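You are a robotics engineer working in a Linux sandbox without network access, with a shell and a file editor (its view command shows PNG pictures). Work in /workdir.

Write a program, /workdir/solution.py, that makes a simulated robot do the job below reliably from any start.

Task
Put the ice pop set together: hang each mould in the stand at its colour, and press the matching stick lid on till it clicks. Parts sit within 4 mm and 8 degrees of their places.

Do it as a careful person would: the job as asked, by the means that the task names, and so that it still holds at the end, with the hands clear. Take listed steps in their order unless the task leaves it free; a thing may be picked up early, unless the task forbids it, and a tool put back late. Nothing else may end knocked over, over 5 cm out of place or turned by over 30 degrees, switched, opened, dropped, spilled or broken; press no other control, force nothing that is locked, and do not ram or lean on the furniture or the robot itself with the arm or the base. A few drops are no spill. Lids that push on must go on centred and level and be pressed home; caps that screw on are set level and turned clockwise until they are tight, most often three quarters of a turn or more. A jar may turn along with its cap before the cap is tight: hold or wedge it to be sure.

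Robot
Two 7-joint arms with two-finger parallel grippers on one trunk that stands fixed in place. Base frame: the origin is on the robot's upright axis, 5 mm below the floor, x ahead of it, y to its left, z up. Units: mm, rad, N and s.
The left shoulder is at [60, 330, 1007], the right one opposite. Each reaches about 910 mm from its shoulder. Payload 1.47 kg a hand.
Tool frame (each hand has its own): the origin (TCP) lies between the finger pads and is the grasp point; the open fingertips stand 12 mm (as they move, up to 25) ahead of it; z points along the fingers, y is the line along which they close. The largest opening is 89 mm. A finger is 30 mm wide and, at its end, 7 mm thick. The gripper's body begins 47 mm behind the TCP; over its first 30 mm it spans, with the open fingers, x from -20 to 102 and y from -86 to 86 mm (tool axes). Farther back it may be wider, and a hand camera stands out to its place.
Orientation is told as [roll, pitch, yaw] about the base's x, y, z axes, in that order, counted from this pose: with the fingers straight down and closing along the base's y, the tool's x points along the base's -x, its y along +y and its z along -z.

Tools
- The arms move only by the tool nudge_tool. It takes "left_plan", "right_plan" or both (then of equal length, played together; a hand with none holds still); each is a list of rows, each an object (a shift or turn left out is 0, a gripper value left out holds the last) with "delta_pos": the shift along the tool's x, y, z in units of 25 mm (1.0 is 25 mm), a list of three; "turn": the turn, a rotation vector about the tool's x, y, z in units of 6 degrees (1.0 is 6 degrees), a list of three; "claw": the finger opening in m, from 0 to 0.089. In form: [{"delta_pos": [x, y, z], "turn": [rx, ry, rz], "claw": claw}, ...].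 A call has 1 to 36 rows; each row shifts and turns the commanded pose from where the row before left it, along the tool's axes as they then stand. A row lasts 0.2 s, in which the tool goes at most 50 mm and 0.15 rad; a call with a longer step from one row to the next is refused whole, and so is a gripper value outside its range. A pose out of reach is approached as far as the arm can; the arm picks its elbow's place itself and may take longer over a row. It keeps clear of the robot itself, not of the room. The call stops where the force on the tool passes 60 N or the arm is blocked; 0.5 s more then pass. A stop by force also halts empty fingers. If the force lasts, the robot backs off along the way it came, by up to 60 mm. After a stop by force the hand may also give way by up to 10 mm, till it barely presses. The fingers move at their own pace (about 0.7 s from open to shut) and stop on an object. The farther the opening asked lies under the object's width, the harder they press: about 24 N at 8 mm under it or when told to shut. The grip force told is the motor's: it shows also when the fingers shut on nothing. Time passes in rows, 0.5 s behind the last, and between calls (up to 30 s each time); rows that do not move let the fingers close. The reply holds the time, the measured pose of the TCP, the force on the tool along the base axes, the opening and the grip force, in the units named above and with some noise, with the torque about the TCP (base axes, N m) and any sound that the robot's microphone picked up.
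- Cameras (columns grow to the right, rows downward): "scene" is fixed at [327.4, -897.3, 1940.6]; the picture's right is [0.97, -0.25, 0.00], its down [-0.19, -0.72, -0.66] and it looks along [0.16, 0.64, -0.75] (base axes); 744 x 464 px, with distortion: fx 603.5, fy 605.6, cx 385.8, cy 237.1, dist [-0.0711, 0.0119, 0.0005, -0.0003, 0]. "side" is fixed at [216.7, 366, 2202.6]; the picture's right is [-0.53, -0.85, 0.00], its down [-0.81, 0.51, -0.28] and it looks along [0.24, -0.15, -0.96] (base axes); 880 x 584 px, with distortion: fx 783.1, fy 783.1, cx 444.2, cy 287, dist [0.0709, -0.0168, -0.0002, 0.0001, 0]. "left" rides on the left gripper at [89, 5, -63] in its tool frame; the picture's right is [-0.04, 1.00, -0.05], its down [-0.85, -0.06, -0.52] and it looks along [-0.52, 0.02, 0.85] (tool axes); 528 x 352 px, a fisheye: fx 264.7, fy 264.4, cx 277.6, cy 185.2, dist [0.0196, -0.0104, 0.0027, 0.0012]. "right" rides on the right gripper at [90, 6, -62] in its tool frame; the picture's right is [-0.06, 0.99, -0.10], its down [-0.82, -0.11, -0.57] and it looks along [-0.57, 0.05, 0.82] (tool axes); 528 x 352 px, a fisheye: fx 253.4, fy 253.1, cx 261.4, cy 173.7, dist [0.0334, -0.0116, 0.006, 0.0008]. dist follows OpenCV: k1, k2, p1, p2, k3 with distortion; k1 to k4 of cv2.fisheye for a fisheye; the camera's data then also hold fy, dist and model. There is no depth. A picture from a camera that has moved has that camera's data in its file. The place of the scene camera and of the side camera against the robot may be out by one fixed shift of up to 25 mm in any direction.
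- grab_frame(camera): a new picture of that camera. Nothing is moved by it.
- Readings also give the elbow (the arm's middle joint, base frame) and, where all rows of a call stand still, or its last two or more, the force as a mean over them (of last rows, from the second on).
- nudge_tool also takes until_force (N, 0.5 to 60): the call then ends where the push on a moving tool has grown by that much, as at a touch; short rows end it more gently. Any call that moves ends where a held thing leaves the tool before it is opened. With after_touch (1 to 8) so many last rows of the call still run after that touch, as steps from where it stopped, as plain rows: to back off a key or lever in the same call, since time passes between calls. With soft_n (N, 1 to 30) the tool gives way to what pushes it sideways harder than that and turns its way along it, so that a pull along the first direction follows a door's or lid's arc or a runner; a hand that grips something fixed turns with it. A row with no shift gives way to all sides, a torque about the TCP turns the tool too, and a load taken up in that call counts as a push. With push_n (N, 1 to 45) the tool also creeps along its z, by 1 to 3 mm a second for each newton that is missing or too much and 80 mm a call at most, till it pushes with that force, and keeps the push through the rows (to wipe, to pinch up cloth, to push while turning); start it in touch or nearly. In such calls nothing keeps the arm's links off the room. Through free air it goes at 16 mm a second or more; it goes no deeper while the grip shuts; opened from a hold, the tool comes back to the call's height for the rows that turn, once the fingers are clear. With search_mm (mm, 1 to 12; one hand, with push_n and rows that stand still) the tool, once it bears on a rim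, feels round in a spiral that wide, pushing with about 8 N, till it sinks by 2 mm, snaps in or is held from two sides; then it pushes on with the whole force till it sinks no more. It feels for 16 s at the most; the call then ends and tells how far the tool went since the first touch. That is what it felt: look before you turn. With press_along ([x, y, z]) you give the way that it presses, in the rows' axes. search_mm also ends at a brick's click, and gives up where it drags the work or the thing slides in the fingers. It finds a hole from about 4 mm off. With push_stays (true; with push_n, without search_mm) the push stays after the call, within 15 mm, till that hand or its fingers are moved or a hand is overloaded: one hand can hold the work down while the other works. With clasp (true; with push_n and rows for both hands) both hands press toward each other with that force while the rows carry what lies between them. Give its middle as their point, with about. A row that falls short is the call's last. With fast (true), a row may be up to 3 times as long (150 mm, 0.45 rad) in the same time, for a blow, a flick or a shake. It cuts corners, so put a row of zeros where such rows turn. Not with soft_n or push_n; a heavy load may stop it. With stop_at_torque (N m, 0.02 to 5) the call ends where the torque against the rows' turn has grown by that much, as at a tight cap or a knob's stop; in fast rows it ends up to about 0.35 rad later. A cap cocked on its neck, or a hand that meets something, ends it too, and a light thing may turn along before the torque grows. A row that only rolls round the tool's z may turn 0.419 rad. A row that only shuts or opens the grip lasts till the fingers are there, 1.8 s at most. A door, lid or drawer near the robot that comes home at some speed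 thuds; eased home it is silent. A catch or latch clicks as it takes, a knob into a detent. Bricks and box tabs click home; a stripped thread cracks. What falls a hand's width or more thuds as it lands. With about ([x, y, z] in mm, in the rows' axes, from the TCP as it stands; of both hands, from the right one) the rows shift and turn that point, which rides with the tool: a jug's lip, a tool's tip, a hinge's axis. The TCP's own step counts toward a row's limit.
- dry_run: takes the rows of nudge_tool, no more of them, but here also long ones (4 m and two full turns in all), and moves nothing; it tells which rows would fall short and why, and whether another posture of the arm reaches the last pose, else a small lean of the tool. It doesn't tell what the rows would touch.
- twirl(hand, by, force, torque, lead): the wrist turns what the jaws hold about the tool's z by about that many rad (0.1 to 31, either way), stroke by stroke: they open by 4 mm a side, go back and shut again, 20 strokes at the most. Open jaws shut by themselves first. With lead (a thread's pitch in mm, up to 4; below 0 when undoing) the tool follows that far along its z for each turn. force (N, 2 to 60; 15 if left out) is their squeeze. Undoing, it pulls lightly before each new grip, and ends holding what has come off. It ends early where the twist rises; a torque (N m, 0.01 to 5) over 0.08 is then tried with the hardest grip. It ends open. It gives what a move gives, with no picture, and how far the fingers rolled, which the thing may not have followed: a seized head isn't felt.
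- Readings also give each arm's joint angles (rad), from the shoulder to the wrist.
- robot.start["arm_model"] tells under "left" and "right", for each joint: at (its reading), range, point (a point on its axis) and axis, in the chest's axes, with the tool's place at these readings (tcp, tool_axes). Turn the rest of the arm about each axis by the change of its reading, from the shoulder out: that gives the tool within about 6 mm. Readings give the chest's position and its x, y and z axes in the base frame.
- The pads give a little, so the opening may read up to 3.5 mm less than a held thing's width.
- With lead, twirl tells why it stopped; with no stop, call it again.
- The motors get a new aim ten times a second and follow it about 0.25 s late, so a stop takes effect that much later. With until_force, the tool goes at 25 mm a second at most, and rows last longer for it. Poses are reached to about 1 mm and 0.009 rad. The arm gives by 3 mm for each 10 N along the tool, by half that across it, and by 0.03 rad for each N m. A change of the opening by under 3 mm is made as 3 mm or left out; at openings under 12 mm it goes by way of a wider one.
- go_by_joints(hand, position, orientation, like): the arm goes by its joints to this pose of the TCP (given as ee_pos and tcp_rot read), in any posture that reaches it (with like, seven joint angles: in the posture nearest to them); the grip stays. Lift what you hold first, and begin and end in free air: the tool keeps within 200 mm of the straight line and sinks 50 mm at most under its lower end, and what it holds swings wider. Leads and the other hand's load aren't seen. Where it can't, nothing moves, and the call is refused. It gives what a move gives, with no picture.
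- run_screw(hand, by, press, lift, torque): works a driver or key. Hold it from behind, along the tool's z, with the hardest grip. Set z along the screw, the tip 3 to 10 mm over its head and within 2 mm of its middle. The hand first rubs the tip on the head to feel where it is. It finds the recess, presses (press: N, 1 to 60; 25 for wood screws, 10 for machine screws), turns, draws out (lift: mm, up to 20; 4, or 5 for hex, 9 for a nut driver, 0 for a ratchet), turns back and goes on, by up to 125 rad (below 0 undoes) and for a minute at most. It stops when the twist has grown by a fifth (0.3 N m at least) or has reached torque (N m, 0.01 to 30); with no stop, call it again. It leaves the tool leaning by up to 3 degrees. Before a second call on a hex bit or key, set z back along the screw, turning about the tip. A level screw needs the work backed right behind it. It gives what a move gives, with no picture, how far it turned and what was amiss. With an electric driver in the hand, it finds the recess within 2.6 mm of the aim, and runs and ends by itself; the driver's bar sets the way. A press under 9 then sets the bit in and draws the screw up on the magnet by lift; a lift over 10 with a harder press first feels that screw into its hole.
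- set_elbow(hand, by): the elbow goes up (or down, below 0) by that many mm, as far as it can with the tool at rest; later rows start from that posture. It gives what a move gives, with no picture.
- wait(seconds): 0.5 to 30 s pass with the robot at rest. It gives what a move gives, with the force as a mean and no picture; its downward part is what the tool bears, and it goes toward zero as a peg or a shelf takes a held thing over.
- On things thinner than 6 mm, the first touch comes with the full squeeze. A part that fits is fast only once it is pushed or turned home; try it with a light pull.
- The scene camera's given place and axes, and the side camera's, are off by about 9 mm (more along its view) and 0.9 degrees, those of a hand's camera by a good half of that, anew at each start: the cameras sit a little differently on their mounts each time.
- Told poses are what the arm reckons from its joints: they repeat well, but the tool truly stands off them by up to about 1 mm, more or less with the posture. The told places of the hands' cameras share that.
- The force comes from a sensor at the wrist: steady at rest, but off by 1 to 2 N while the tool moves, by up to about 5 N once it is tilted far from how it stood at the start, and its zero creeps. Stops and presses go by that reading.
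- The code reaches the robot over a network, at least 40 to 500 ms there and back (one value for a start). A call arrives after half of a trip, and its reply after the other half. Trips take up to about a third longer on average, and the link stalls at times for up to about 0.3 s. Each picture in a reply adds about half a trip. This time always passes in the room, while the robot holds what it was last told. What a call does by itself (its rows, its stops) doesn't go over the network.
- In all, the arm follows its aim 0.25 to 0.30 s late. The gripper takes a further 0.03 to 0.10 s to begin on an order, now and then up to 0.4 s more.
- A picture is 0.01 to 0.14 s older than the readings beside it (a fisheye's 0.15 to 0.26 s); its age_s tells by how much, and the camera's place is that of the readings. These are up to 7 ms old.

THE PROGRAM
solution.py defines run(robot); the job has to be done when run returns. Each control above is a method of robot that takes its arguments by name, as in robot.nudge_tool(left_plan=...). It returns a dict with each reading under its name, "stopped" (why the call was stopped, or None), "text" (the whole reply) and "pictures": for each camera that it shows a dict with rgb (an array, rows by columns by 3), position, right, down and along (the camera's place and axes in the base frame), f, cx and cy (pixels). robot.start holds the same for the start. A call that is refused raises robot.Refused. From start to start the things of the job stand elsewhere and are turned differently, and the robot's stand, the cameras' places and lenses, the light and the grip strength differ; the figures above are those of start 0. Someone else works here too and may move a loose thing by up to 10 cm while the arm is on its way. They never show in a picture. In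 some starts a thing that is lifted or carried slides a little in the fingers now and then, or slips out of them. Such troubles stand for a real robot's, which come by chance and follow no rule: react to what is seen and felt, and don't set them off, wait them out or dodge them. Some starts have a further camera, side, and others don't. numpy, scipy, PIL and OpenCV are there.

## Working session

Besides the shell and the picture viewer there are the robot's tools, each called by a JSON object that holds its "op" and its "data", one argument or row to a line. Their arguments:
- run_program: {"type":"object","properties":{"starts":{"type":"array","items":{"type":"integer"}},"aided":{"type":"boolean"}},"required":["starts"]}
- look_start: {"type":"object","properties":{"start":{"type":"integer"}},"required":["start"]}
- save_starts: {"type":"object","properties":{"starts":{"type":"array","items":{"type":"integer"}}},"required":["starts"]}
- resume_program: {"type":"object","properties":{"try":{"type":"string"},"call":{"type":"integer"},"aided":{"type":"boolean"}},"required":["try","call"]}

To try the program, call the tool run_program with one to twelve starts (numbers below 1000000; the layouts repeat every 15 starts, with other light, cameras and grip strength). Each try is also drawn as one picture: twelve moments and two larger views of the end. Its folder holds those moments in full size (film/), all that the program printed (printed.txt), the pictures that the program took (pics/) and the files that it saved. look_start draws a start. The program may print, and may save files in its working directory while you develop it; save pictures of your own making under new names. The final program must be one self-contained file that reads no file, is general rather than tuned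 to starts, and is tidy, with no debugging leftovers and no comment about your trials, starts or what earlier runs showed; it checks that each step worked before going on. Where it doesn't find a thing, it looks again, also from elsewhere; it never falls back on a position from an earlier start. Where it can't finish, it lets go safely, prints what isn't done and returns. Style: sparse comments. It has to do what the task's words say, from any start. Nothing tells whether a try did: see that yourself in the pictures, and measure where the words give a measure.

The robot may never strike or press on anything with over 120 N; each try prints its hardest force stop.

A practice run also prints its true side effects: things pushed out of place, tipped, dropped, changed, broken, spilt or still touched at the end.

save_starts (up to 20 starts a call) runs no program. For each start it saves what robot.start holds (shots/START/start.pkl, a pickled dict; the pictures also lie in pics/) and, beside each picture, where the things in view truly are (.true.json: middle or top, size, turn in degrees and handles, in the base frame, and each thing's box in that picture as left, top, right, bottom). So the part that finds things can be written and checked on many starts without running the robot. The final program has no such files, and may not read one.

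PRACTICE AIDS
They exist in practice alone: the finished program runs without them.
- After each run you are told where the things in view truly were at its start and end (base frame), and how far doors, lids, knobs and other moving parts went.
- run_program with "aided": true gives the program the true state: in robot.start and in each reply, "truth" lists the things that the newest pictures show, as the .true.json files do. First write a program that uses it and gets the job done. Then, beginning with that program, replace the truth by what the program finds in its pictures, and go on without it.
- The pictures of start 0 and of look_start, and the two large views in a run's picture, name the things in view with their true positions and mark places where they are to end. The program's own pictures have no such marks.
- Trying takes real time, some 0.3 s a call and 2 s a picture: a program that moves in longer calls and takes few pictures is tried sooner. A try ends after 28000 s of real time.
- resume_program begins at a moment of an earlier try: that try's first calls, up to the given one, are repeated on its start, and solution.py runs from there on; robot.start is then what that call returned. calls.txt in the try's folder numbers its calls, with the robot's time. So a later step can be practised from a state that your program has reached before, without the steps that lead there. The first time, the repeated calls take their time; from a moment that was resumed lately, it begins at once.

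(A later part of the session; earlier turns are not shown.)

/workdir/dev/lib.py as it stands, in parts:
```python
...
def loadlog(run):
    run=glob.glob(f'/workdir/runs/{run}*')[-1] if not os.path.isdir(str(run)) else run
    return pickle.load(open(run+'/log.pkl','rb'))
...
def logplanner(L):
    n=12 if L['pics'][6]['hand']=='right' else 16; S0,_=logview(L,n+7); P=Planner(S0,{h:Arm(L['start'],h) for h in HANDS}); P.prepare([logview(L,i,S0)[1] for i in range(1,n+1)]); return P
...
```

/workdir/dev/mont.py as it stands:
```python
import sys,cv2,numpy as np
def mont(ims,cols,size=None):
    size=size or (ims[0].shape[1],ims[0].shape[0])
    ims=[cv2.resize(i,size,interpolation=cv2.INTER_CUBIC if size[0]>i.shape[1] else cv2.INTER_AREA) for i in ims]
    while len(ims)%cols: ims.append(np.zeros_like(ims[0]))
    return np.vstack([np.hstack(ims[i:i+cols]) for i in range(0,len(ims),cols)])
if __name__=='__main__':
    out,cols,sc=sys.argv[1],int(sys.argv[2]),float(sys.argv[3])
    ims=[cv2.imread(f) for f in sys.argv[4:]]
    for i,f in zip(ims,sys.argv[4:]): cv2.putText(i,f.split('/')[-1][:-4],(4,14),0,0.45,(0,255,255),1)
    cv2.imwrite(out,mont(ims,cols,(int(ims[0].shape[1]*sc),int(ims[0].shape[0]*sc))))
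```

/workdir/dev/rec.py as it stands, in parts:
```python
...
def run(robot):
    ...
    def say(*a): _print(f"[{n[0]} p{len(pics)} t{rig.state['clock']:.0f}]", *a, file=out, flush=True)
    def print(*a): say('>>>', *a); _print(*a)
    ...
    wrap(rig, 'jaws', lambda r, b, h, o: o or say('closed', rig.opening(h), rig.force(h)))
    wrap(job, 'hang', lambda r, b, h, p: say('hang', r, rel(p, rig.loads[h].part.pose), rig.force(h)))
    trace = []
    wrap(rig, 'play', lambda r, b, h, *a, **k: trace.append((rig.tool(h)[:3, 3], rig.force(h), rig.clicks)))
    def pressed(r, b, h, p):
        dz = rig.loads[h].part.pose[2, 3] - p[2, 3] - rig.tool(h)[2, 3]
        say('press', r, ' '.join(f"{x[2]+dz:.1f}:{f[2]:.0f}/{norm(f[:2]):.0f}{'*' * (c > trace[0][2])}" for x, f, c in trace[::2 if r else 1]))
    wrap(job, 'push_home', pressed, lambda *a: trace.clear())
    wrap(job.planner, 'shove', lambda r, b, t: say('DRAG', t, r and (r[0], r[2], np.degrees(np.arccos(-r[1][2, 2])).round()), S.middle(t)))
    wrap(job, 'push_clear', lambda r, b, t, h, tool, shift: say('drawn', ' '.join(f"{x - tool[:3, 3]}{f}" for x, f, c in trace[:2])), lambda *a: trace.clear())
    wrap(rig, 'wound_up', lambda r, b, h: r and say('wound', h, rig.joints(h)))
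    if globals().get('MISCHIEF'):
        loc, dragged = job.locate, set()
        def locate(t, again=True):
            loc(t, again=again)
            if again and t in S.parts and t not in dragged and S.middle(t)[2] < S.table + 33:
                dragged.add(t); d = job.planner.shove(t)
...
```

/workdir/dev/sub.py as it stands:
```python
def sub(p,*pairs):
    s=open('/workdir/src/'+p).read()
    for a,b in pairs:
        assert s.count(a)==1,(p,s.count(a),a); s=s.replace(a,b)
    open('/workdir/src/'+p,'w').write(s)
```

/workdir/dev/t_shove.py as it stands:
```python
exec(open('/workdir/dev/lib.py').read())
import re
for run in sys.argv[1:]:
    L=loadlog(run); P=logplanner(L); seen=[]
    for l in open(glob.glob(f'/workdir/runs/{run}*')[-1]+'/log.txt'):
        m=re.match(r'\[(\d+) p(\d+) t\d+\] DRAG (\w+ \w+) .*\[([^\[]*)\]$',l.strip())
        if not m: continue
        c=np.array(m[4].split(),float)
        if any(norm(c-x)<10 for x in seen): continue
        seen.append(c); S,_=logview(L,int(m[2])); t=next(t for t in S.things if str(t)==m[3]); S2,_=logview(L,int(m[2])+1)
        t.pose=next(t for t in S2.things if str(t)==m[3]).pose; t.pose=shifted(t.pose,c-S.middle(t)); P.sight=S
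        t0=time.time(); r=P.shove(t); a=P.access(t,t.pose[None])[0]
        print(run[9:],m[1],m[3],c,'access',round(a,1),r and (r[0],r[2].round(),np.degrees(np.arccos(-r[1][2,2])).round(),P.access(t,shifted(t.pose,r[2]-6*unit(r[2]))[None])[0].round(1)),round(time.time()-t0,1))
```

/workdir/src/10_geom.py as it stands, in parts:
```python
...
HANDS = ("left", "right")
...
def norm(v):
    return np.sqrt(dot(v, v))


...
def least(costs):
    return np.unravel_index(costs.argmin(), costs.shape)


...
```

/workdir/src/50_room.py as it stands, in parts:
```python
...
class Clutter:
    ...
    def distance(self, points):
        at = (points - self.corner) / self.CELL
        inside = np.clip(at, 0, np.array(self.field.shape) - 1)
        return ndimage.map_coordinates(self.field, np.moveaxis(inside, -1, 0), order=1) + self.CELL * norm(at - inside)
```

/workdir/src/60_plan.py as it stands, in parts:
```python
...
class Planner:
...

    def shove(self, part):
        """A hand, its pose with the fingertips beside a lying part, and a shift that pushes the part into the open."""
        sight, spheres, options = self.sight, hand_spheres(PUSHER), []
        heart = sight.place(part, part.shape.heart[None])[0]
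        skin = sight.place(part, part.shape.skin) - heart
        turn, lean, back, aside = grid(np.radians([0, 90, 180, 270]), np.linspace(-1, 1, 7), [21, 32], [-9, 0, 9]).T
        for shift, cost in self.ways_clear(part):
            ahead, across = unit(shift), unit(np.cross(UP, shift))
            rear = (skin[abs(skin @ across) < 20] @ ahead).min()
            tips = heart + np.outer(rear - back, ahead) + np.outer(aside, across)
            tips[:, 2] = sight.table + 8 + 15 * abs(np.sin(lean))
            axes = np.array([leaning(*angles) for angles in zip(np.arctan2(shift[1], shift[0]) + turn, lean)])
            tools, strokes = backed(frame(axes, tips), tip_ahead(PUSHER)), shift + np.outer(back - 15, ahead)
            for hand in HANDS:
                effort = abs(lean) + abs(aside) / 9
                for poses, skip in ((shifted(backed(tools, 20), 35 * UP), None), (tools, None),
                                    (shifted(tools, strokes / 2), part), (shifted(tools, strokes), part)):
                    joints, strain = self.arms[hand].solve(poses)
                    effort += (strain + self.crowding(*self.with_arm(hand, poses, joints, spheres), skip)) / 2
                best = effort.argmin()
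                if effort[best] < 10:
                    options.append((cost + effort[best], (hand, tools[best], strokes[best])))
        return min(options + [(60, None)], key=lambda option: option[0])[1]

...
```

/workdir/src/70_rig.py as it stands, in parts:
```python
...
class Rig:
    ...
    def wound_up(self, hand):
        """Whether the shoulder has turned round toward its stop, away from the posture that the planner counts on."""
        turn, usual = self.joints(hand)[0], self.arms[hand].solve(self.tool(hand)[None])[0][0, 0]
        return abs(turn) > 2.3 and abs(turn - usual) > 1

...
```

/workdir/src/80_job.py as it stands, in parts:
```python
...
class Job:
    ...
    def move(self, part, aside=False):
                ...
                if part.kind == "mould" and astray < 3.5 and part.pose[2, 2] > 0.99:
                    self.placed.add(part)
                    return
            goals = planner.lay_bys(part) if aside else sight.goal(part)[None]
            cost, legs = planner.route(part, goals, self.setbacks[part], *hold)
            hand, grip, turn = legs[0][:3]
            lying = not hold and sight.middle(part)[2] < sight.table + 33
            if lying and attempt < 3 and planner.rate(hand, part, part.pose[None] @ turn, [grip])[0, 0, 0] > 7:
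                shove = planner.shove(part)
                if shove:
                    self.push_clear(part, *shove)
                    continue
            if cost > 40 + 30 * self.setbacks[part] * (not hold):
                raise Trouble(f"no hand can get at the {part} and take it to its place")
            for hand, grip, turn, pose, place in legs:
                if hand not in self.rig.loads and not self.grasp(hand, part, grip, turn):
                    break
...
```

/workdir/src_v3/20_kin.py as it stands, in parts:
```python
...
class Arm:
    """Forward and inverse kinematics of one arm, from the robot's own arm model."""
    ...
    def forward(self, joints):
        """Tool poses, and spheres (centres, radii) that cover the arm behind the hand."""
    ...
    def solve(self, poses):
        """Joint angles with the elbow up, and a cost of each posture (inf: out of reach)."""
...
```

View /workdir/view/a.png

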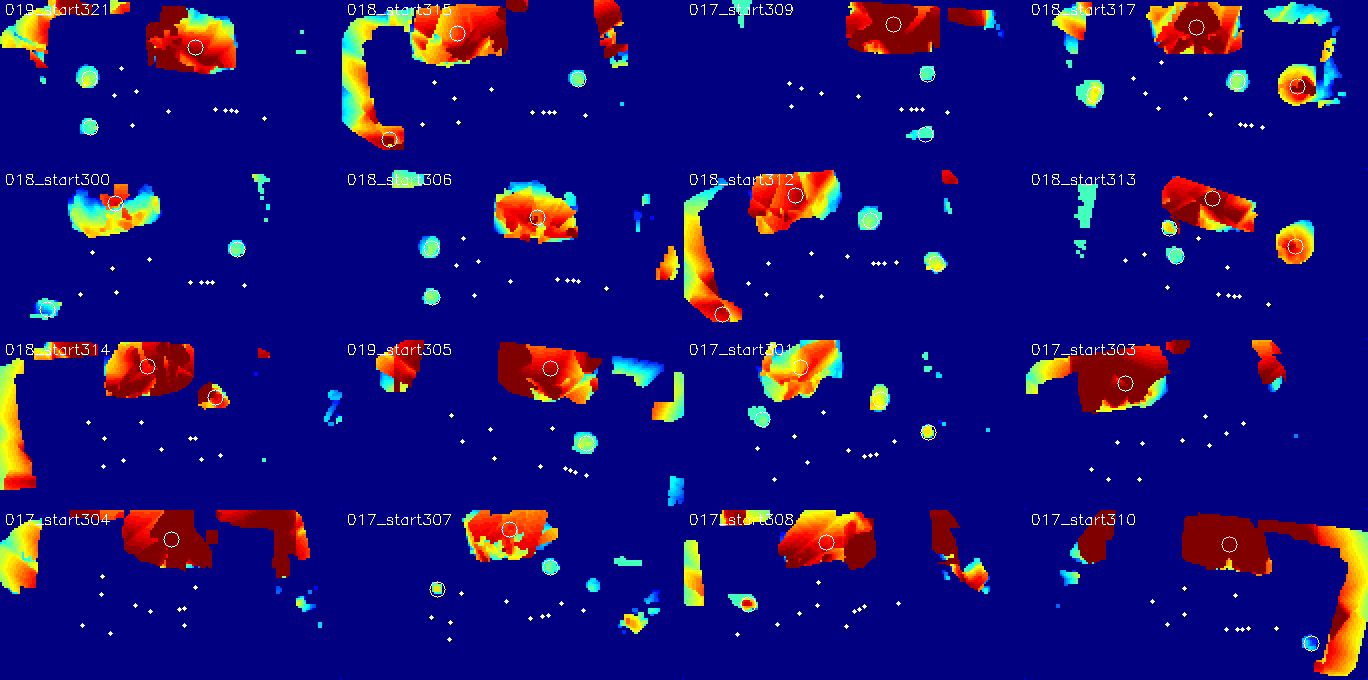

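```bash
cd /workdir && export OMP_NUM_THREADS=1 && cat > /tmp/li.py <<'EOF'
exec(open('/workdir/dev/lib.py').read())
np.set_printoptions(precision=1)
rows=[];N=0
for run in sorted(glob.glob('runs/01[89]*')):
    L=loadlog(run); table=L['pics'][-1]['cal'][2]
    for h in HANDS:
        A=Arm(L['start'],h); q=np.array([m[h][1] for n,m in L['moves']]); tl=np.array([m[h][0] for n,m in L['moves']])
        new=np.r_[True,abs(np.diff(q,axis=0)).max(1)>.02]; qs,cost=A.solve(tl)
        _,c,r=A.forward(q); _,c2,_=A.forward(qs); d=norm(c-c2)[:,3:].max(1); N+=new.sum()
        low=(c[...,2]-r).min(1)-table; low2=(c2[...,2]-r).min(1)-table
        for k in np.flatnonzero(new&(d>90)): rows.append((round(low[k]),round(low2[k]),round(d[k]),run[6:8]+run[14:],h[0],L['moves'][k][0],str(q[k]),str(qs[k]),round(cost[k],1),str(tl[k][:3,3].round())))
print(N,len(rows))
for r in sorted(rows)[:16]: print(*r)
EOF
python3 /tmp/li.py | sed 's/  */ /g'
```

```text
3433 1099
52 89 128 18317 l 550 [-0.3 1.7 1.3 0.8 -0.8 0.5 -1.2] [-0. 1.4 0.5 0.8 0.7 0.5 -1.8] 1.2 [866. 116. 775.]
66 109 134 18317 l 549 [-0.5 1.6 1.3 1.1 -0.9 0.4 -1. ] [-0.2 1.2 0.7 1.1 0.5 0.3 -1.8] 0.4 [844. 142. 794.]
72 125 172 18317 l 547 [-0.5 1.6 1.3 1.1 -0.9 0.4 -1. ] [-0.1 1.1 0.4 1.1 0.9 0.4 -2. ] 0.4 [840. 145. 799.]
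88 160 306 18313 r 94 [ 1.9 -1.8 -1.7 1.9 -0.5 0.6 -0.9] [-0.6 0.8 0.6 1.8 1.4 1.1 -1.9] 0.3 [ 673. -212. 889.]
91 131 132 18317 l 552 [-0.4 1.6 1.3 1. -0.8 0.4 -1. ] [-0.1 1.2 0.6 1.1 0.6 0.4 -1.8] 0.5 [851. 116. 821.]
101 140 100 18317 l 544 [-0.7 1.4 1.1 1.4 -0.2 0.3 0.4] [-0.4 1.1 0.8 1.4 0.8 0.4 -0.2] 0.4 [808. 177. 828.]
116 107 192 18312 l 239 [ 2.6 -1.3 -2.1 1.6 -1.7 0.5 0.7] [ 0.1 0.8 0.3 1.8 0. -0.1 -0.3] 0.3 [712. 64. 768.]
123 165 225 18317 l 137 [ 2.6 -1.4 -2. 1.2 -1.4 0.4 0.2] [ 0.2 1. 0. 1.2 1.1 0.2 -1.3] 0.2 [857. 186. 844.]
124 104 199 19312 l 369 [ 0.7 0.8 0.1 1.7 -1.2 1.7 2.6] [ 1.5 1.1 -1. 1.8 -0.5 1.2 2.2] 0.7 [555. 169. 830.]
127 177 267 19305 r 1586 [ 2. 1.3 -1.3 2.1 1. 0.7 0.9] [ 1.2 0.5 -0.6 2.1 -0.7 0.6 2. ] 0.2 [515. -69. 790.]
135 114 203 19312 l 368 [ 0.7 0.8 0.2 1.7 -1.2 1.7 2.6] [ 1.5 1.1 -1. 1.8 -0.5 1.2 2.2] 0.7 [555. 169. 844.]
136 167 101 18315 r 289 [-1.5 1. 1.2 2.3 -0.1 0.3 -1.4] [-1.3 0.7 1. 2.2 0.7 0.4 -2. ] 0.3 [ 583. -388. 802.]
141 161 135 18317 r 191 [ 2.2 1.3 -1.3 2. -0.6 0.6 1.6] [ 2. 0.8 -0.9 2. -1.2 0.9 1.9] 0.4 [459. 96. 897.]
142 172 103 18315 r 287 [-1.5 1. 1.2 2.3 -0.1 0.3 -1.4] [-1.3 0.7 1. 2.2 0.7 0.4 -2. ] 0.3 [ 580. -392. 807.]
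144 124 186 19312 l 371 [ 0.7 0.8 0.2 1.6 -1.2 1.8 2.5] [ 1.6 1.1 -0.9 1.7 -0.5 1.3 2.2] 0.6 [536. 121. 851.]
146 157 112 18317 r 560 [ 2.5 -1. -2.5 1.5 0.7 1.8 -1.4] [-0.1 0.9 -0.1 1.4 1.1 2.1 -1.6] 0.2 [ 538. -196. 934.]
```

```bash
cd /workdir && export OMP_NUM_THREADS=1 && cat > /tmp/li2.py <<'EOF'
exec(open('/workdir/dev/lib.py').read())
np.set_printoptions(precision=1)
for run in sorted(glob.glob('runs/01[789]*/log.pkl')):
    run=run[:-8]; L=loadlog(run); P=logplanner(L); C=P.clutter; T={}
    for e in L['pics'][:18]: T.update(e['truth'])
    for h in HANDS:
        A=P.arms[h]; q=np.array([m[h][1] for n,m in L['moves']]); tl=np.array([m[h][0] for n,m in L['moves']]); qs=A.solve(tl)[0]
        _,c,r=A.forward(q); _,c2,_=A.forward(qs); d=C.distance(c)-r; k,j=least(d)
        if d.min()<25:
            near=min(T.values(),key=lambda t:norm(np.array(t['centre'])-c[k,j])+999*any(x in t['name'] for x in('mould','stick','rest')))
            print(run[5:],h,L['moves'][k][0],'d',d.min().round(),'model',(C.distance(c2)-r)[k].min().round(),'sphere',j,c[k,j].round(),'tcp',tl[k][:3,3].round(),q[k],qs[k],near['name'],near['centre'])
EOF
python3 /tmp/li2.py | sed 's/  */ /g; s/\.0\b//g'
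```

```text
017_start310 right 314 d 7 model 17 sphere 8 [ 602. -586. 1028.] tcp [ 614. -457. 804.] [-0.7 1. 0.5 1.2 0.1 1.5 0.9] [-0.5 0.9 0.2 1.2 0.3 1.5 0.7] milk caramel jar [515, -569, 792]
018_start312 left 87 d -20 model 28 sphere 8 [ 452. 517. 1039.] tcp [611. 534. 837.] [ 1.9 -0.6 -2.2 2.1 -1.4 0.5 1.3] [-0. 0.4 -0.3 2.2 -0.2 0.1 0.5] returnable bottle [457, 666, 873]
018_start315 left 84 d -32 model 77 sphere 6 [ 405. 516. 1103.] tcp [568. 305. 889.] [ 1.8 -1.2 -1.6 2. -0.8 1.1 -1.1] [-0.7 0.3 0.6 2. 0.4 1. -1.9] mate tea box [484, 621, 810]
018_start317 right 560 d -9 model -10 sphere 8 [ 602. -445. 970.] tcp [ 538. -196. 934.] [ 2.5 -1. -2.5 1.5 0.7 1.8 -1.4] [-0.1 0.9 -0.1 1.4 1.1 2.1 -1.6] black scrap pail [746, -499, 828]
```

```bash
cd /workdir/dev && export OMP_NUM_THREADS=1 && python3 - <<'EOF'
from sub import sub
sub('70_rig.py',("abs(turn) > 2.3 and","abs(turn) > 2 and"))
sub('60_plan.py',("def shove(self, part):","def shove(self, part, setbacks=0):"),("if effort[best] < 10:","if effort[best] < 10 + 3 * setbacks:"))
sub('80_job.py',("planner.shove(part)","planner.shove(part, self.setbacks[part])"))
s=open('rec.py').read().replace("lambda r, b, t: say('DRAG'","lambda r, b, t, *a: say('DRAG'"); open('rec.py','w').write(s)
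EOF
python3 t_shove.py 019_start321 | sed 's/np.float64//g; s/array//g; s/  */ /g'; cd .. && sh dev/build.sh dev drop
```

```text
321 139 purple mould [635.9 333.7 744.1] access 1.0 ('left', ([-86., -86., 0.]), (0.0), (0.1)) 1.0
321 312 orange mould [541.4 -23.3 745.8] access 32.3 ('left', ([-23., -84., 0.]), (19.0), (0.3)) 1.9
321 330 orange mould [543.3 119. 744.9] access 0.1 ('right', ([15., 55., 0.]), (0.0), (0.1)) 1.9
321 902 purple lid [545.6 1.2 744.7] access 0.0 ('left', ([-23., 40., 0.]), (38.0), (0.0)) 4.1
321 943 purple lid [538.2 5.3 750.6] access 0.0 ('right', ([15., 55., 0.]), (0.0), (0.0)) 3.3
321 1390 purple lid [535.4 -5.6 743.9] access 0.0 ('right', ([-23., -84., 0.]), (0.0), (0.0)) 4.2
2042 solution.py
```

{"op": "run_program", "data": {
  "starts": [321,305,301,308],
  "aided": true
}}

```text
start 321: the program ran to its end; ended at 4597 s after 2838 calls; force stops 2, the hardest at 63 N; side effects: pop mould pink on the floor; picture: runs/020_start321/film.png
truly, at the start (base frame, mm): mould stand middle [623.0, 19.0, 766.0], turned 90.0 degrees; orange ice pop mould middle [721.0, 176.0, 771.0], turned 95.0 degrees; purple ice pop mould middle [702.0, 288.0, 771.0], turned 12.0 degrees; green ice pop mould middle [836.0, 254.0, 771.0], turned 132.0 degrees; pink ice pop mould middle [553.0, 197.0, 771.0], turned -92.0 degrees; orange stick lid middle [628.0, -269.0, 793.0], turned 93.0 degrees; purple stick lid middle [624.0, -322.0, 793.0], turned -102.0 degrees; green stick lid middle [588.0, -463.0, 744.0], turned -53.0 degrees; pink stick lid middle [631.0, -215.0, 793.0], turned -93.0 degrees; plastic beaker middle [543.0, 410.0, 783.0], turned 25.0 degrees
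truly, at the end (base frame, mm): mould stand middle [646.0, -25.0, 774.0], turned 105.0 degrees; orange ice pop mould middle [744.0, 159.0, 744.0], turned 53.0 degrees; purple ice pop mould middle [647.0, -7.0, 747.0], turned -10.0 degrees; green ice pop mould middle [882.0, 258.0, 744.0], turned 169.0 degrees; pink ice pop mould middle [-288.0, 700.0, 4.0], turned 30.0 degrees; orange stick lid middle [628.0, -269.0, 793.0], turned 93.0 degrees; purple stick lid middle [624.0, -322.0, 793.0], turned -102.0 degrees; green stick lid middle [588.0, -463.0, 744.0], turned -53.0 degrees; pink stick lid middle [631.0, -215.0, 793.0], turned -93.0 degrees; plastic beaker middle [540.0, 414.0, 783.0], turned 23.0 degrees
an get at the purple mould and take it to its place.
Setback: no hand can get at the orange mould and take it to its place.
Setback: no hand can get at the orange mould and take it to its place.
Setback: no hand can get at the green mould and take it to its place.
Setback: no hand can get at the green mould and take it to its place.
Setback: no hand can get at the pink mould and take it to its place.
Setback: no hand can get at the pink mould and take it to its place.
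Setback: no hand can get at the orange mould and take it to its place.
Setback: no hand can get at the orange mould and take it to its place.
Setback: no hand can get at the green mould and take it to its place.
Setback: no hand can get at the green mould and take it to its place.
Setback: no hand can get at the pink mould and take it to its place.
Setback: no hand can get at the pink mould and take it to its place.
Setback: the stand is nowhere to be seen.
Setback: the purple mould is nowhere to be seen.
Setback: the green mould slipped out of the left hand.
Setback: the orange mould slipped out of the left hand.
Setback: the left hand cannot get to where it is needed.
Setback: the left hand cannot get to where it is needed.
Setback: the fingers met something on their way to the orange mould.
Setback: the purple mould is nowhere to be seen.
Setback: the left hand cannot get to where it is needed.
Setback: the stand is nowhere to be seen.
Setback: the stand is nowhere to be seen.
Setback: the stand is nowhere to be seen.
Setback: the stand is nowhere to be seen.
Setback: the stand is nowhere to be seen.
Setback: the stand is nowhere to be seen.
Setback: the stand is nowhere to be seen.
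Setback: the stand is nowhere to be seen.
Setback: the stand is nowhere to be seen.
Setback: the stand is nowhere to be seen.
Setback: the stand is nowhere to be seen.
Setback: the stand is nowhere to be seen.
Setback: the stand is nowhere to be seen.
Setback: the stand is nowhere to be seen.
Setback: the stand is nowhere to be seen.
Setback: the stand is nowhere to be seen.
Setback: the stand is nowhere to be seen.
Setback: the stand is nowhere to be seen.
Setback: the stand is nowhere to be seen.
Setback: the stand is nowhere to be seen.
Setback: the stand is nowhere to be seen.
Setback: the stand is nowhere to be seen.
Setback: the stand is nowhere to be seen.
Setback: the stand is nowhere to be seen.
Not done: orange mould, purple mould, green mould, pink mould, orange lid, purple lid, green lid, pink lid.

start 305: the program ran to its end; ended at 1099 s after 655 calls; force stops 0; side effects: none; picture: runs/020_start305/film.png
truly, at the start (base frame, mm): mould stand middle [737.0, -192.0, 787.0], turned 130.0 degrees; orange ice pop mould middle [732.0, 117.0, 793.0], turned -100.0 degrees; purple ice pop mould middle [803.0, 313.0, 793.0], turned 22.0 degrees; green ice pop mould middle [590.0, 96.0, 793.0], turned -39.0 degrees; pink ice pop mould middle [674.0, 260.0, 793.0], turned -64.0 degrees; orange stick lid middle [519.0, -307.0, 816.0], turned -103.0 degrees; purple stick lid middle [546.0, -133.0, 764.0], turned -39.0 degrees; green stick lid middle [501.0, -360.0, 816.0], turned -107.0 degrees; pink stick lid middle [538.0, -255.0, 816.0], turned -115.0 degrees; wooden lid rest middle [529.0, -281.0, 782.0], turned -109.0 degrees; peach tin middle [662.0, -361.0, 807.0], turned 126.0 degrees
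truly, at the end (base frame, mm): mould stand middle [772.0, -161.0, 787.0], turned 122.0 degrees; orange ice pop mould middle [816.0, -232.0, 801.0], turned 122.0 degrees; purple ice pop mould middle [786.0, -184.0, 801.0], turned 122.0 degrees; green ice pop mould middle [757.0, -136.0, 801.0], turned -58.0 degrees; pink ice pop mould middle [728.0, -90.0, 801.0], turned -59.0 degrees; orange stick lid middle [816.0, -232.0, 837.0], turned -58.0 degrees; purple stick lid middle [786.0, -184.0, 837.0], turned 122.0 degrees; green stick lid middle [757.0, -136.0, 837.0], turned 121.0 degrees; pink stick lid middle [728.0, -90.0, 837.0], turned -59.0 degrees
Setback: the orange mould slipped out of the right hand.
Setback: the purple mould slipped out of the left hand.
Setback: the left hand cannot get to where it is needed.
Setback: the green lid slipped out of the right hand.
Setback: the pink lid slipped out of the right hand.
All moulds hang in the stand with their lids on.

start 301: the program ran to its end; ended at 1236 s after 699 calls; force stops 0; side effects: none; picture: runs/020_start301/film.png
truly, at the start (base frame, mm): mould stand middle [820.0, 161.0, 787.0], turned -33.0 degrees; orange ice pop mould middle [567.0, 241.0, 793.0], turned -9.0 degrees; purple ice pop mould middle [484.0, 408.0, 793.0], turned 166.0 degrees; green ice pop mould middle [639.0, 495.0, 793.0], turned 126.0 degrees; pink ice pop mould middle [699.0, 308.0, 793.0], turned -64.0 degrees; orange stick lid middle [597.0, -43.0, 817.0], turned 102.0 degrees; purple stick lid middle [626.0, 40.0, 772.0], turned 99.0 degrees; green stick lid middle [673.0, -191.0, 765.0], turned 102.0 degrees; pink stick lid middle [609.0, -100.0, 817.0], turned -49.0 degrees;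 dish soap bottle middle [719.0, -363.0, 844.0], turned -46.0 degrees
truly, at the end (base frame, mm): mould stand middle [822.0, 161.0, 787.0], turned -33.0 degrees; orange ice pop mould middle [750.0, 208.0, 801.0], turned -32.0 degrees; purple ice pop mould middle [798.0, 176.0, 801.0], turned 148.0 degrees; green ice pop mould middle [940.0, -21.0, 764.0], turned 141.0 degrees; pink ice pop mould middle [895.0, 115.0, 801.0], turned -31.0 degrees; orange stick lid middle [750.0, 208.0, 839.0], turned -33.0 degrees; purple stick lid middle [798.0, 176.0, 839.0], turned 148.0 degrees; green stick lid middle [680.0, -235.0, 770.0], turned -52.0 degrees; pink stick lid middle [895.0, 115.0, 839.0], turned 147.0 degrees
Setback: the pink mould slipped out of the left hand.
Setback: the green mould slipped out of the left hand.
Setback: the purple mould slipped out of the left hand.
Setback: no hand can get at the green mould and take it to its place.
Setback: no hand can get at the green mould and take it to its place.
Setback: no hand can get at the green mould and take it to its place.
Setback: no hand can get at the green mould and take it to its place.
Setback: no hand can get at the green mould and take it to its place.
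Setback: the pink lid slipped out of the left hand.
Setback: the orange lid slipped out of the left hand.
Not done: green mould, green lid.

start 308: the program ran to its end; ended at 1574 s after 2455 calls; force stops 0; side effects: pop lid orange on the floor; picture: runs/020_start308/film.png
truly, at the start (base frame, mm): mould stand middle [816.0, 187.0, 768.0], turned -79.0 degrees; orange ice pop mould middle [556.0, 591.0, 773.0], turned -28.0 degrees; purple ice pop mould middle [607.0, 393.0, 773.0], turned -98.0 degrees; green ice pop mould middle [661.0, 281.0, 773.0], turned 32.0 degrees; pink ice pop mould middle [701.0, 195.0, 773.0], turned 110.0 degrees; orange stick lid middle [698.0, -43.0, 797.0], turned 119.0 degrees; purple stick lid middle [597.0, 48.0, 753.0], turned 125.0 degrees; green stick lid middle [715.0, -213.0, 745.0], turned -126.0 degrees; pink stick lid middle [671.0, 6.0, 797.0], turned 125.0 degrees; wooden lid rest middle [684.0, -19.0, 763.0], turned -61.0 degrees
truly, at the end (base frame, mm): mould stand middle [817.0, 187.0, 768.0], turned -80.0 degrees; orange ice pop mould middle [801.0, 271.0, 782.0], turned 101.0 degrees; purple ice pop mould middle [812.0, 216.0, 782.0], turned -80.0 degrees; green ice pop mould middle [823.0, 159.0, 782.0], turned -80.0 degrees; pink ice pop mould middle [562.0, 599.0, 773.0], turned 143.0 degrees; orange stick lid middle [-31.0, 443.0, 5.0], turned -83.0 degrees; purple stick lid middle [598.0, 48.0, 753.0], turned 125.0 degrees; green stick lid middle [823.0, 159.0, 819.0], turned -79.0 degrees; pink stick lid middle [670.0, 6.0, 797.0], turned 124.0 degrees; returnable bottle middle [707.0, 538.0, 869.0], turned 161.0 degrees
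etback: the green mould slipped out of the left hand.
Setback: the orange mould slipped out of the left hand.
Setback: the left hand cannot get to where it is needed.
Setback: the left hand cannot get to where it is needed.
Setback: the left hand cannot get to where it is needed.
Setback: the left hand cannot get to where it is needed.
Setback: the left hand cannot get to where it is needed.
Setback: the left hand cannot get to where it is needed.
Setback: the left hand cannot get to where it is needed.
Setback: the left hand cannot get to where it is needed.
Setback: the left hand cannot get to where it is needed.
Setback: the left hand cannot get to where it is needed.
Setback: the left hand cannot get to where it is needed.
Setback: the left hand cannot get to where it is needed.
Setback: the left hand cannot get to where it is needed.
Setback: the left hand cannot get to where it is needed.
Setback: the left hand cannot get to where it is needed.
Setback: the left hand cannot get to where it is needed.
Setback: the left hand cannot get to where it is needed.
Setback: the left hand cannot get to where it is needed.
Setback: the left hand cannot get to where it is needed.
Setback: the left hand cannot get to where it is needed.
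Setback: the left hand cannot get to where it is needed.
Setback: the left hand cannot get to where it is needed.
Setback: the left hand cannot get to where it is needed.
Setback: the left hand cannot get to where it is needed.
Setback: the left hand cannot get to where it is needed.
Setback: the left hand cannot get to where it is needed.
Setback: the left hand cannot get to where it is needed.
Setback: the left hand cannot get to where it is needed.
Setback: the left hand cannot get to where it is needed.
Setback: the left hand cannot get to where it is needed.
Setback: the left hand cannot get to where it is needed.
Setback: the left hand cannot get to where it is needed.
Setback: the left hand cannot get to where it is needed.
Setback: the left hand cannot get to where it is needed.
Setback: the left hand cannot get to where it is needed.
Setback: the left hand cannot get to where it is needed.
Setback: the left hand cannot get to where it is needed.
Setback: the left hand cannot get to where it is needed.
Setback: the left hand cannot get to where it is needed.
Setback: the left hand cannot get to where it is needed.
Setback: the orange lid slipped out of the left hand.
Not done: pink mould, orange lid, purple lid, pink lid.
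```

```bash
cd /workdir && grep -v FIND runs/020_start321/log.txt | sed -n 1,48p | sed 's/  */ /g' | cut -c1-150; grep -n STOP runs/020_start321/log.txt | cut -c1-150
```

```text
[3 p0 t7] swing right
[4 p0 t11] swing left
[69 p19 t130] wound left [ 2.8 -0.6 -2.1 1.9 -0.8 0.4 1.2]
[69 p19 t130] wound left [ 2.8 -0.6 -2.1 1.9 -0.8 0.4 1.2]
[72 p19 t136] swing left
[81 p22 t148] survey scale 232.3 table 729.7 [730.0, 802.0] [ 4.8 3.1 -3.1 0.3 0.3 -0. ] [ 0.4 -3.8 0. -0.1 -0.4 0.2]
[81 p22 t148] stand [623.4 18.3 765.9] tilt 0 m0.98 err[ 0.4 -0.7 -0.1 0.3 0. ]
[81 p22 t148] rest [ 625.8 -296.3 761.2] tilt 0 m0.96 err[-0.2 -1.3 0.2 -0.5 0. ]
[81 p22 t148] orange mould [721.1 176.3 770.6] tilt 0 m0.96 err[ 0.1 0.3 -0.4 -0.1 0. ]
[81 p22 t148] purple mould [702.5 288.1 770.5] tilt 0 m0.94 err[ 0.5 0.1 -0.5 -0. 0. ]
[81 p22 t148] green mould [835.9 253.9 770.6] tilt 0 m0.97 err[-0.1 -0.1 -0.4 0.5 0. ]
[81 p22 t148] pink mould [552.7 197.1 770.6] tilt 0 m0.96 err[-0.3 0.1 -0.4 0.8 0. ]
[81 p22 t148] orange lid [ 627.5 -269.3 792.5] tilt 0 m0.75 err[-0.5 -0.3 -0.5 3.4 0. ]
[81 p22 t148] purple lid [ 624. -322.2 792.6] tilt 0 m0.92 err[-0. -0.2 -0.4 -0.9 0. ]
[81 p22 t148] green lid [ 587.7 -463.9 744.2] tilt 77 m0.93 err[-0.3 -0.9 0.2 0.6 -0.9]
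[81 p22 t148] pink lid [ 630.8 -216.1 792.5] tilt 0 m0.94 err[-0.2 -1.1 -0.5 -0.3 0. ]
[87 p24 t158] locate purple mould [702. 288.2 770.7] tilt 0 m0.90 err[-0. 0.2 -0.3 0.4 0. ]
[87 p24 t158] ROUTE purple mould 0.6 [('left', 'F10', 'goal')]
[90 p25 t161] confirm purple mould True 0.9 [-0.5 1. -0. 0. -0. 0.3] err[-0.7 1. -0.4 0.7 0. ]
[93 p25 t167] closed 25.2 [ 0.2 -0.1 0.1]
[95 p26 t169] inspect 1 True [(0.76, 154)] [ 0.1 0. -0. -0. 0. 0. ] err[-0.5 0.8 -0.2 -0.2 0.1]
[97 p26 t173] MISCHIEF purple mould
[98 p26 t174] heard thud
[99 p26 t176] >>> Setback: the purple mould slipped out of the left hand.
[128 p35 t230] locate purple mould [596.4 -9.8 747.9] tilt 88 m0.87 err[ -0.6 -0.8 -0.1 -74.6 1. ]
[128 p35 t230] locate purple mould [596.4 -9.8 747.9] tilt 88 m0.87 err[ -0.6 -0.8 -0.1 -74.6 1. ]
[128 p35 t230] DRAG purple mould None [596.4 -9.8 747.9]
[128 p35 t230] ROUTE purple mould 6.9 [('right', 'E70', 'goal')]
[131 p36 t239] confirm purple mould True 0.83 [ 0.2 -0.9 1.2 -1.1 0.1 0.4] err[ -1.7 -1.2 -0.4 -73.4 1. ]
[134 p36 t244] closed 48.3 [-0.1 -0.2 0.5]
[136 p37 t249] inspect 1 True SLID [(0.63, 171)] [-31.8 -0.5 0.3 0. 23.1 1. ] err[ 3.7 1.4 -2.1 -23.2 0.1]
[136 p37 t249] tight path right [ -5. 57.6 128.6] [-5. 25.7]
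[142 p39 t260] inspect 2 True SLID [(0.84, 215), (0.62, 166)] [-17.2 -0.3 5.4 -0.4 13. 8.8] err[ 0.3 0.2 -1.2 -2.9 -0.8]
[142 p39 t260] confirm stand False 0.06 [ 0. 0. 0. -0. -0. -0.] err[-66.6 21.3 -8.1 11.3 -90. ]
[142 p39 t260] confirm stand False 0.06 [ 0. 0. 0. -0. -0. -0.] err[-66.6 21.3 -8.1 11.3 -90. ]
[226 p65 t390] >>> Setback: the stand is nowhere to be seen.
[226 p65 t390] ROUTE purple mould 48.2 [('right', 'E34', 'table')]
[226 p65 t390] >>> Setback: no hand can get at the purple mould and take it to its place.
[229 p66 t397] inspect 1 True SLID [(0.53, 164)] [-16.1 3.8 1.5 1.7 11.7 1.9] err[-0.2 -1.4 -0.7 -5.9 -1.1]
[237 p66 t414] wound left [ 2.4 -1.1 -1.6 1.6 -1.3 1.3 0.6]
[237 p66 t414] wound left [ 2.4 -1.1 -1.6 1.6 -1.3 1.3 0.6]
[240 p66 t421] swing left
[249 p69 t434] locate orange mould [721.5 175.6 771. ] tilt 0 m0.71 err[ 0.5 -0.4 -0. -0.5 0. ]
[249 p69 t434] ROUTE orange mould inf [('left', 'F-40', 'goal')]
[249 p69 t434] >>> Setback: no hand can get at the orange mould and take it to its place.
[258 p72 t451] locate orange mould [721.4 176. 770.9] tilt 0 m0.71 err[ 0.4 -0. -0.1 0. 0. ]
[258 p72 t451] ROUTE orange mould inf [('left', 'F-40', 'goal')]
[258 p72 t451] >>> Setback: no hand can get at the orange mould and take it to its place.
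153:[526 p149 t895] STOP stopped in row 4 (left hand): the force on the tool passed its limit at 62 N (the readings are from after the stop); the comm
168:[556 p154 t948] STOP stopped in row 4 (left hand): the force on the tool passed its limit at 63 N (the readings are from after the stop); the comm
245:[803 p219 t1357] STOP stopped in row 4 (left hand): the arm was blocked (forearm on something outside); the commanded pose is now the measured one
```

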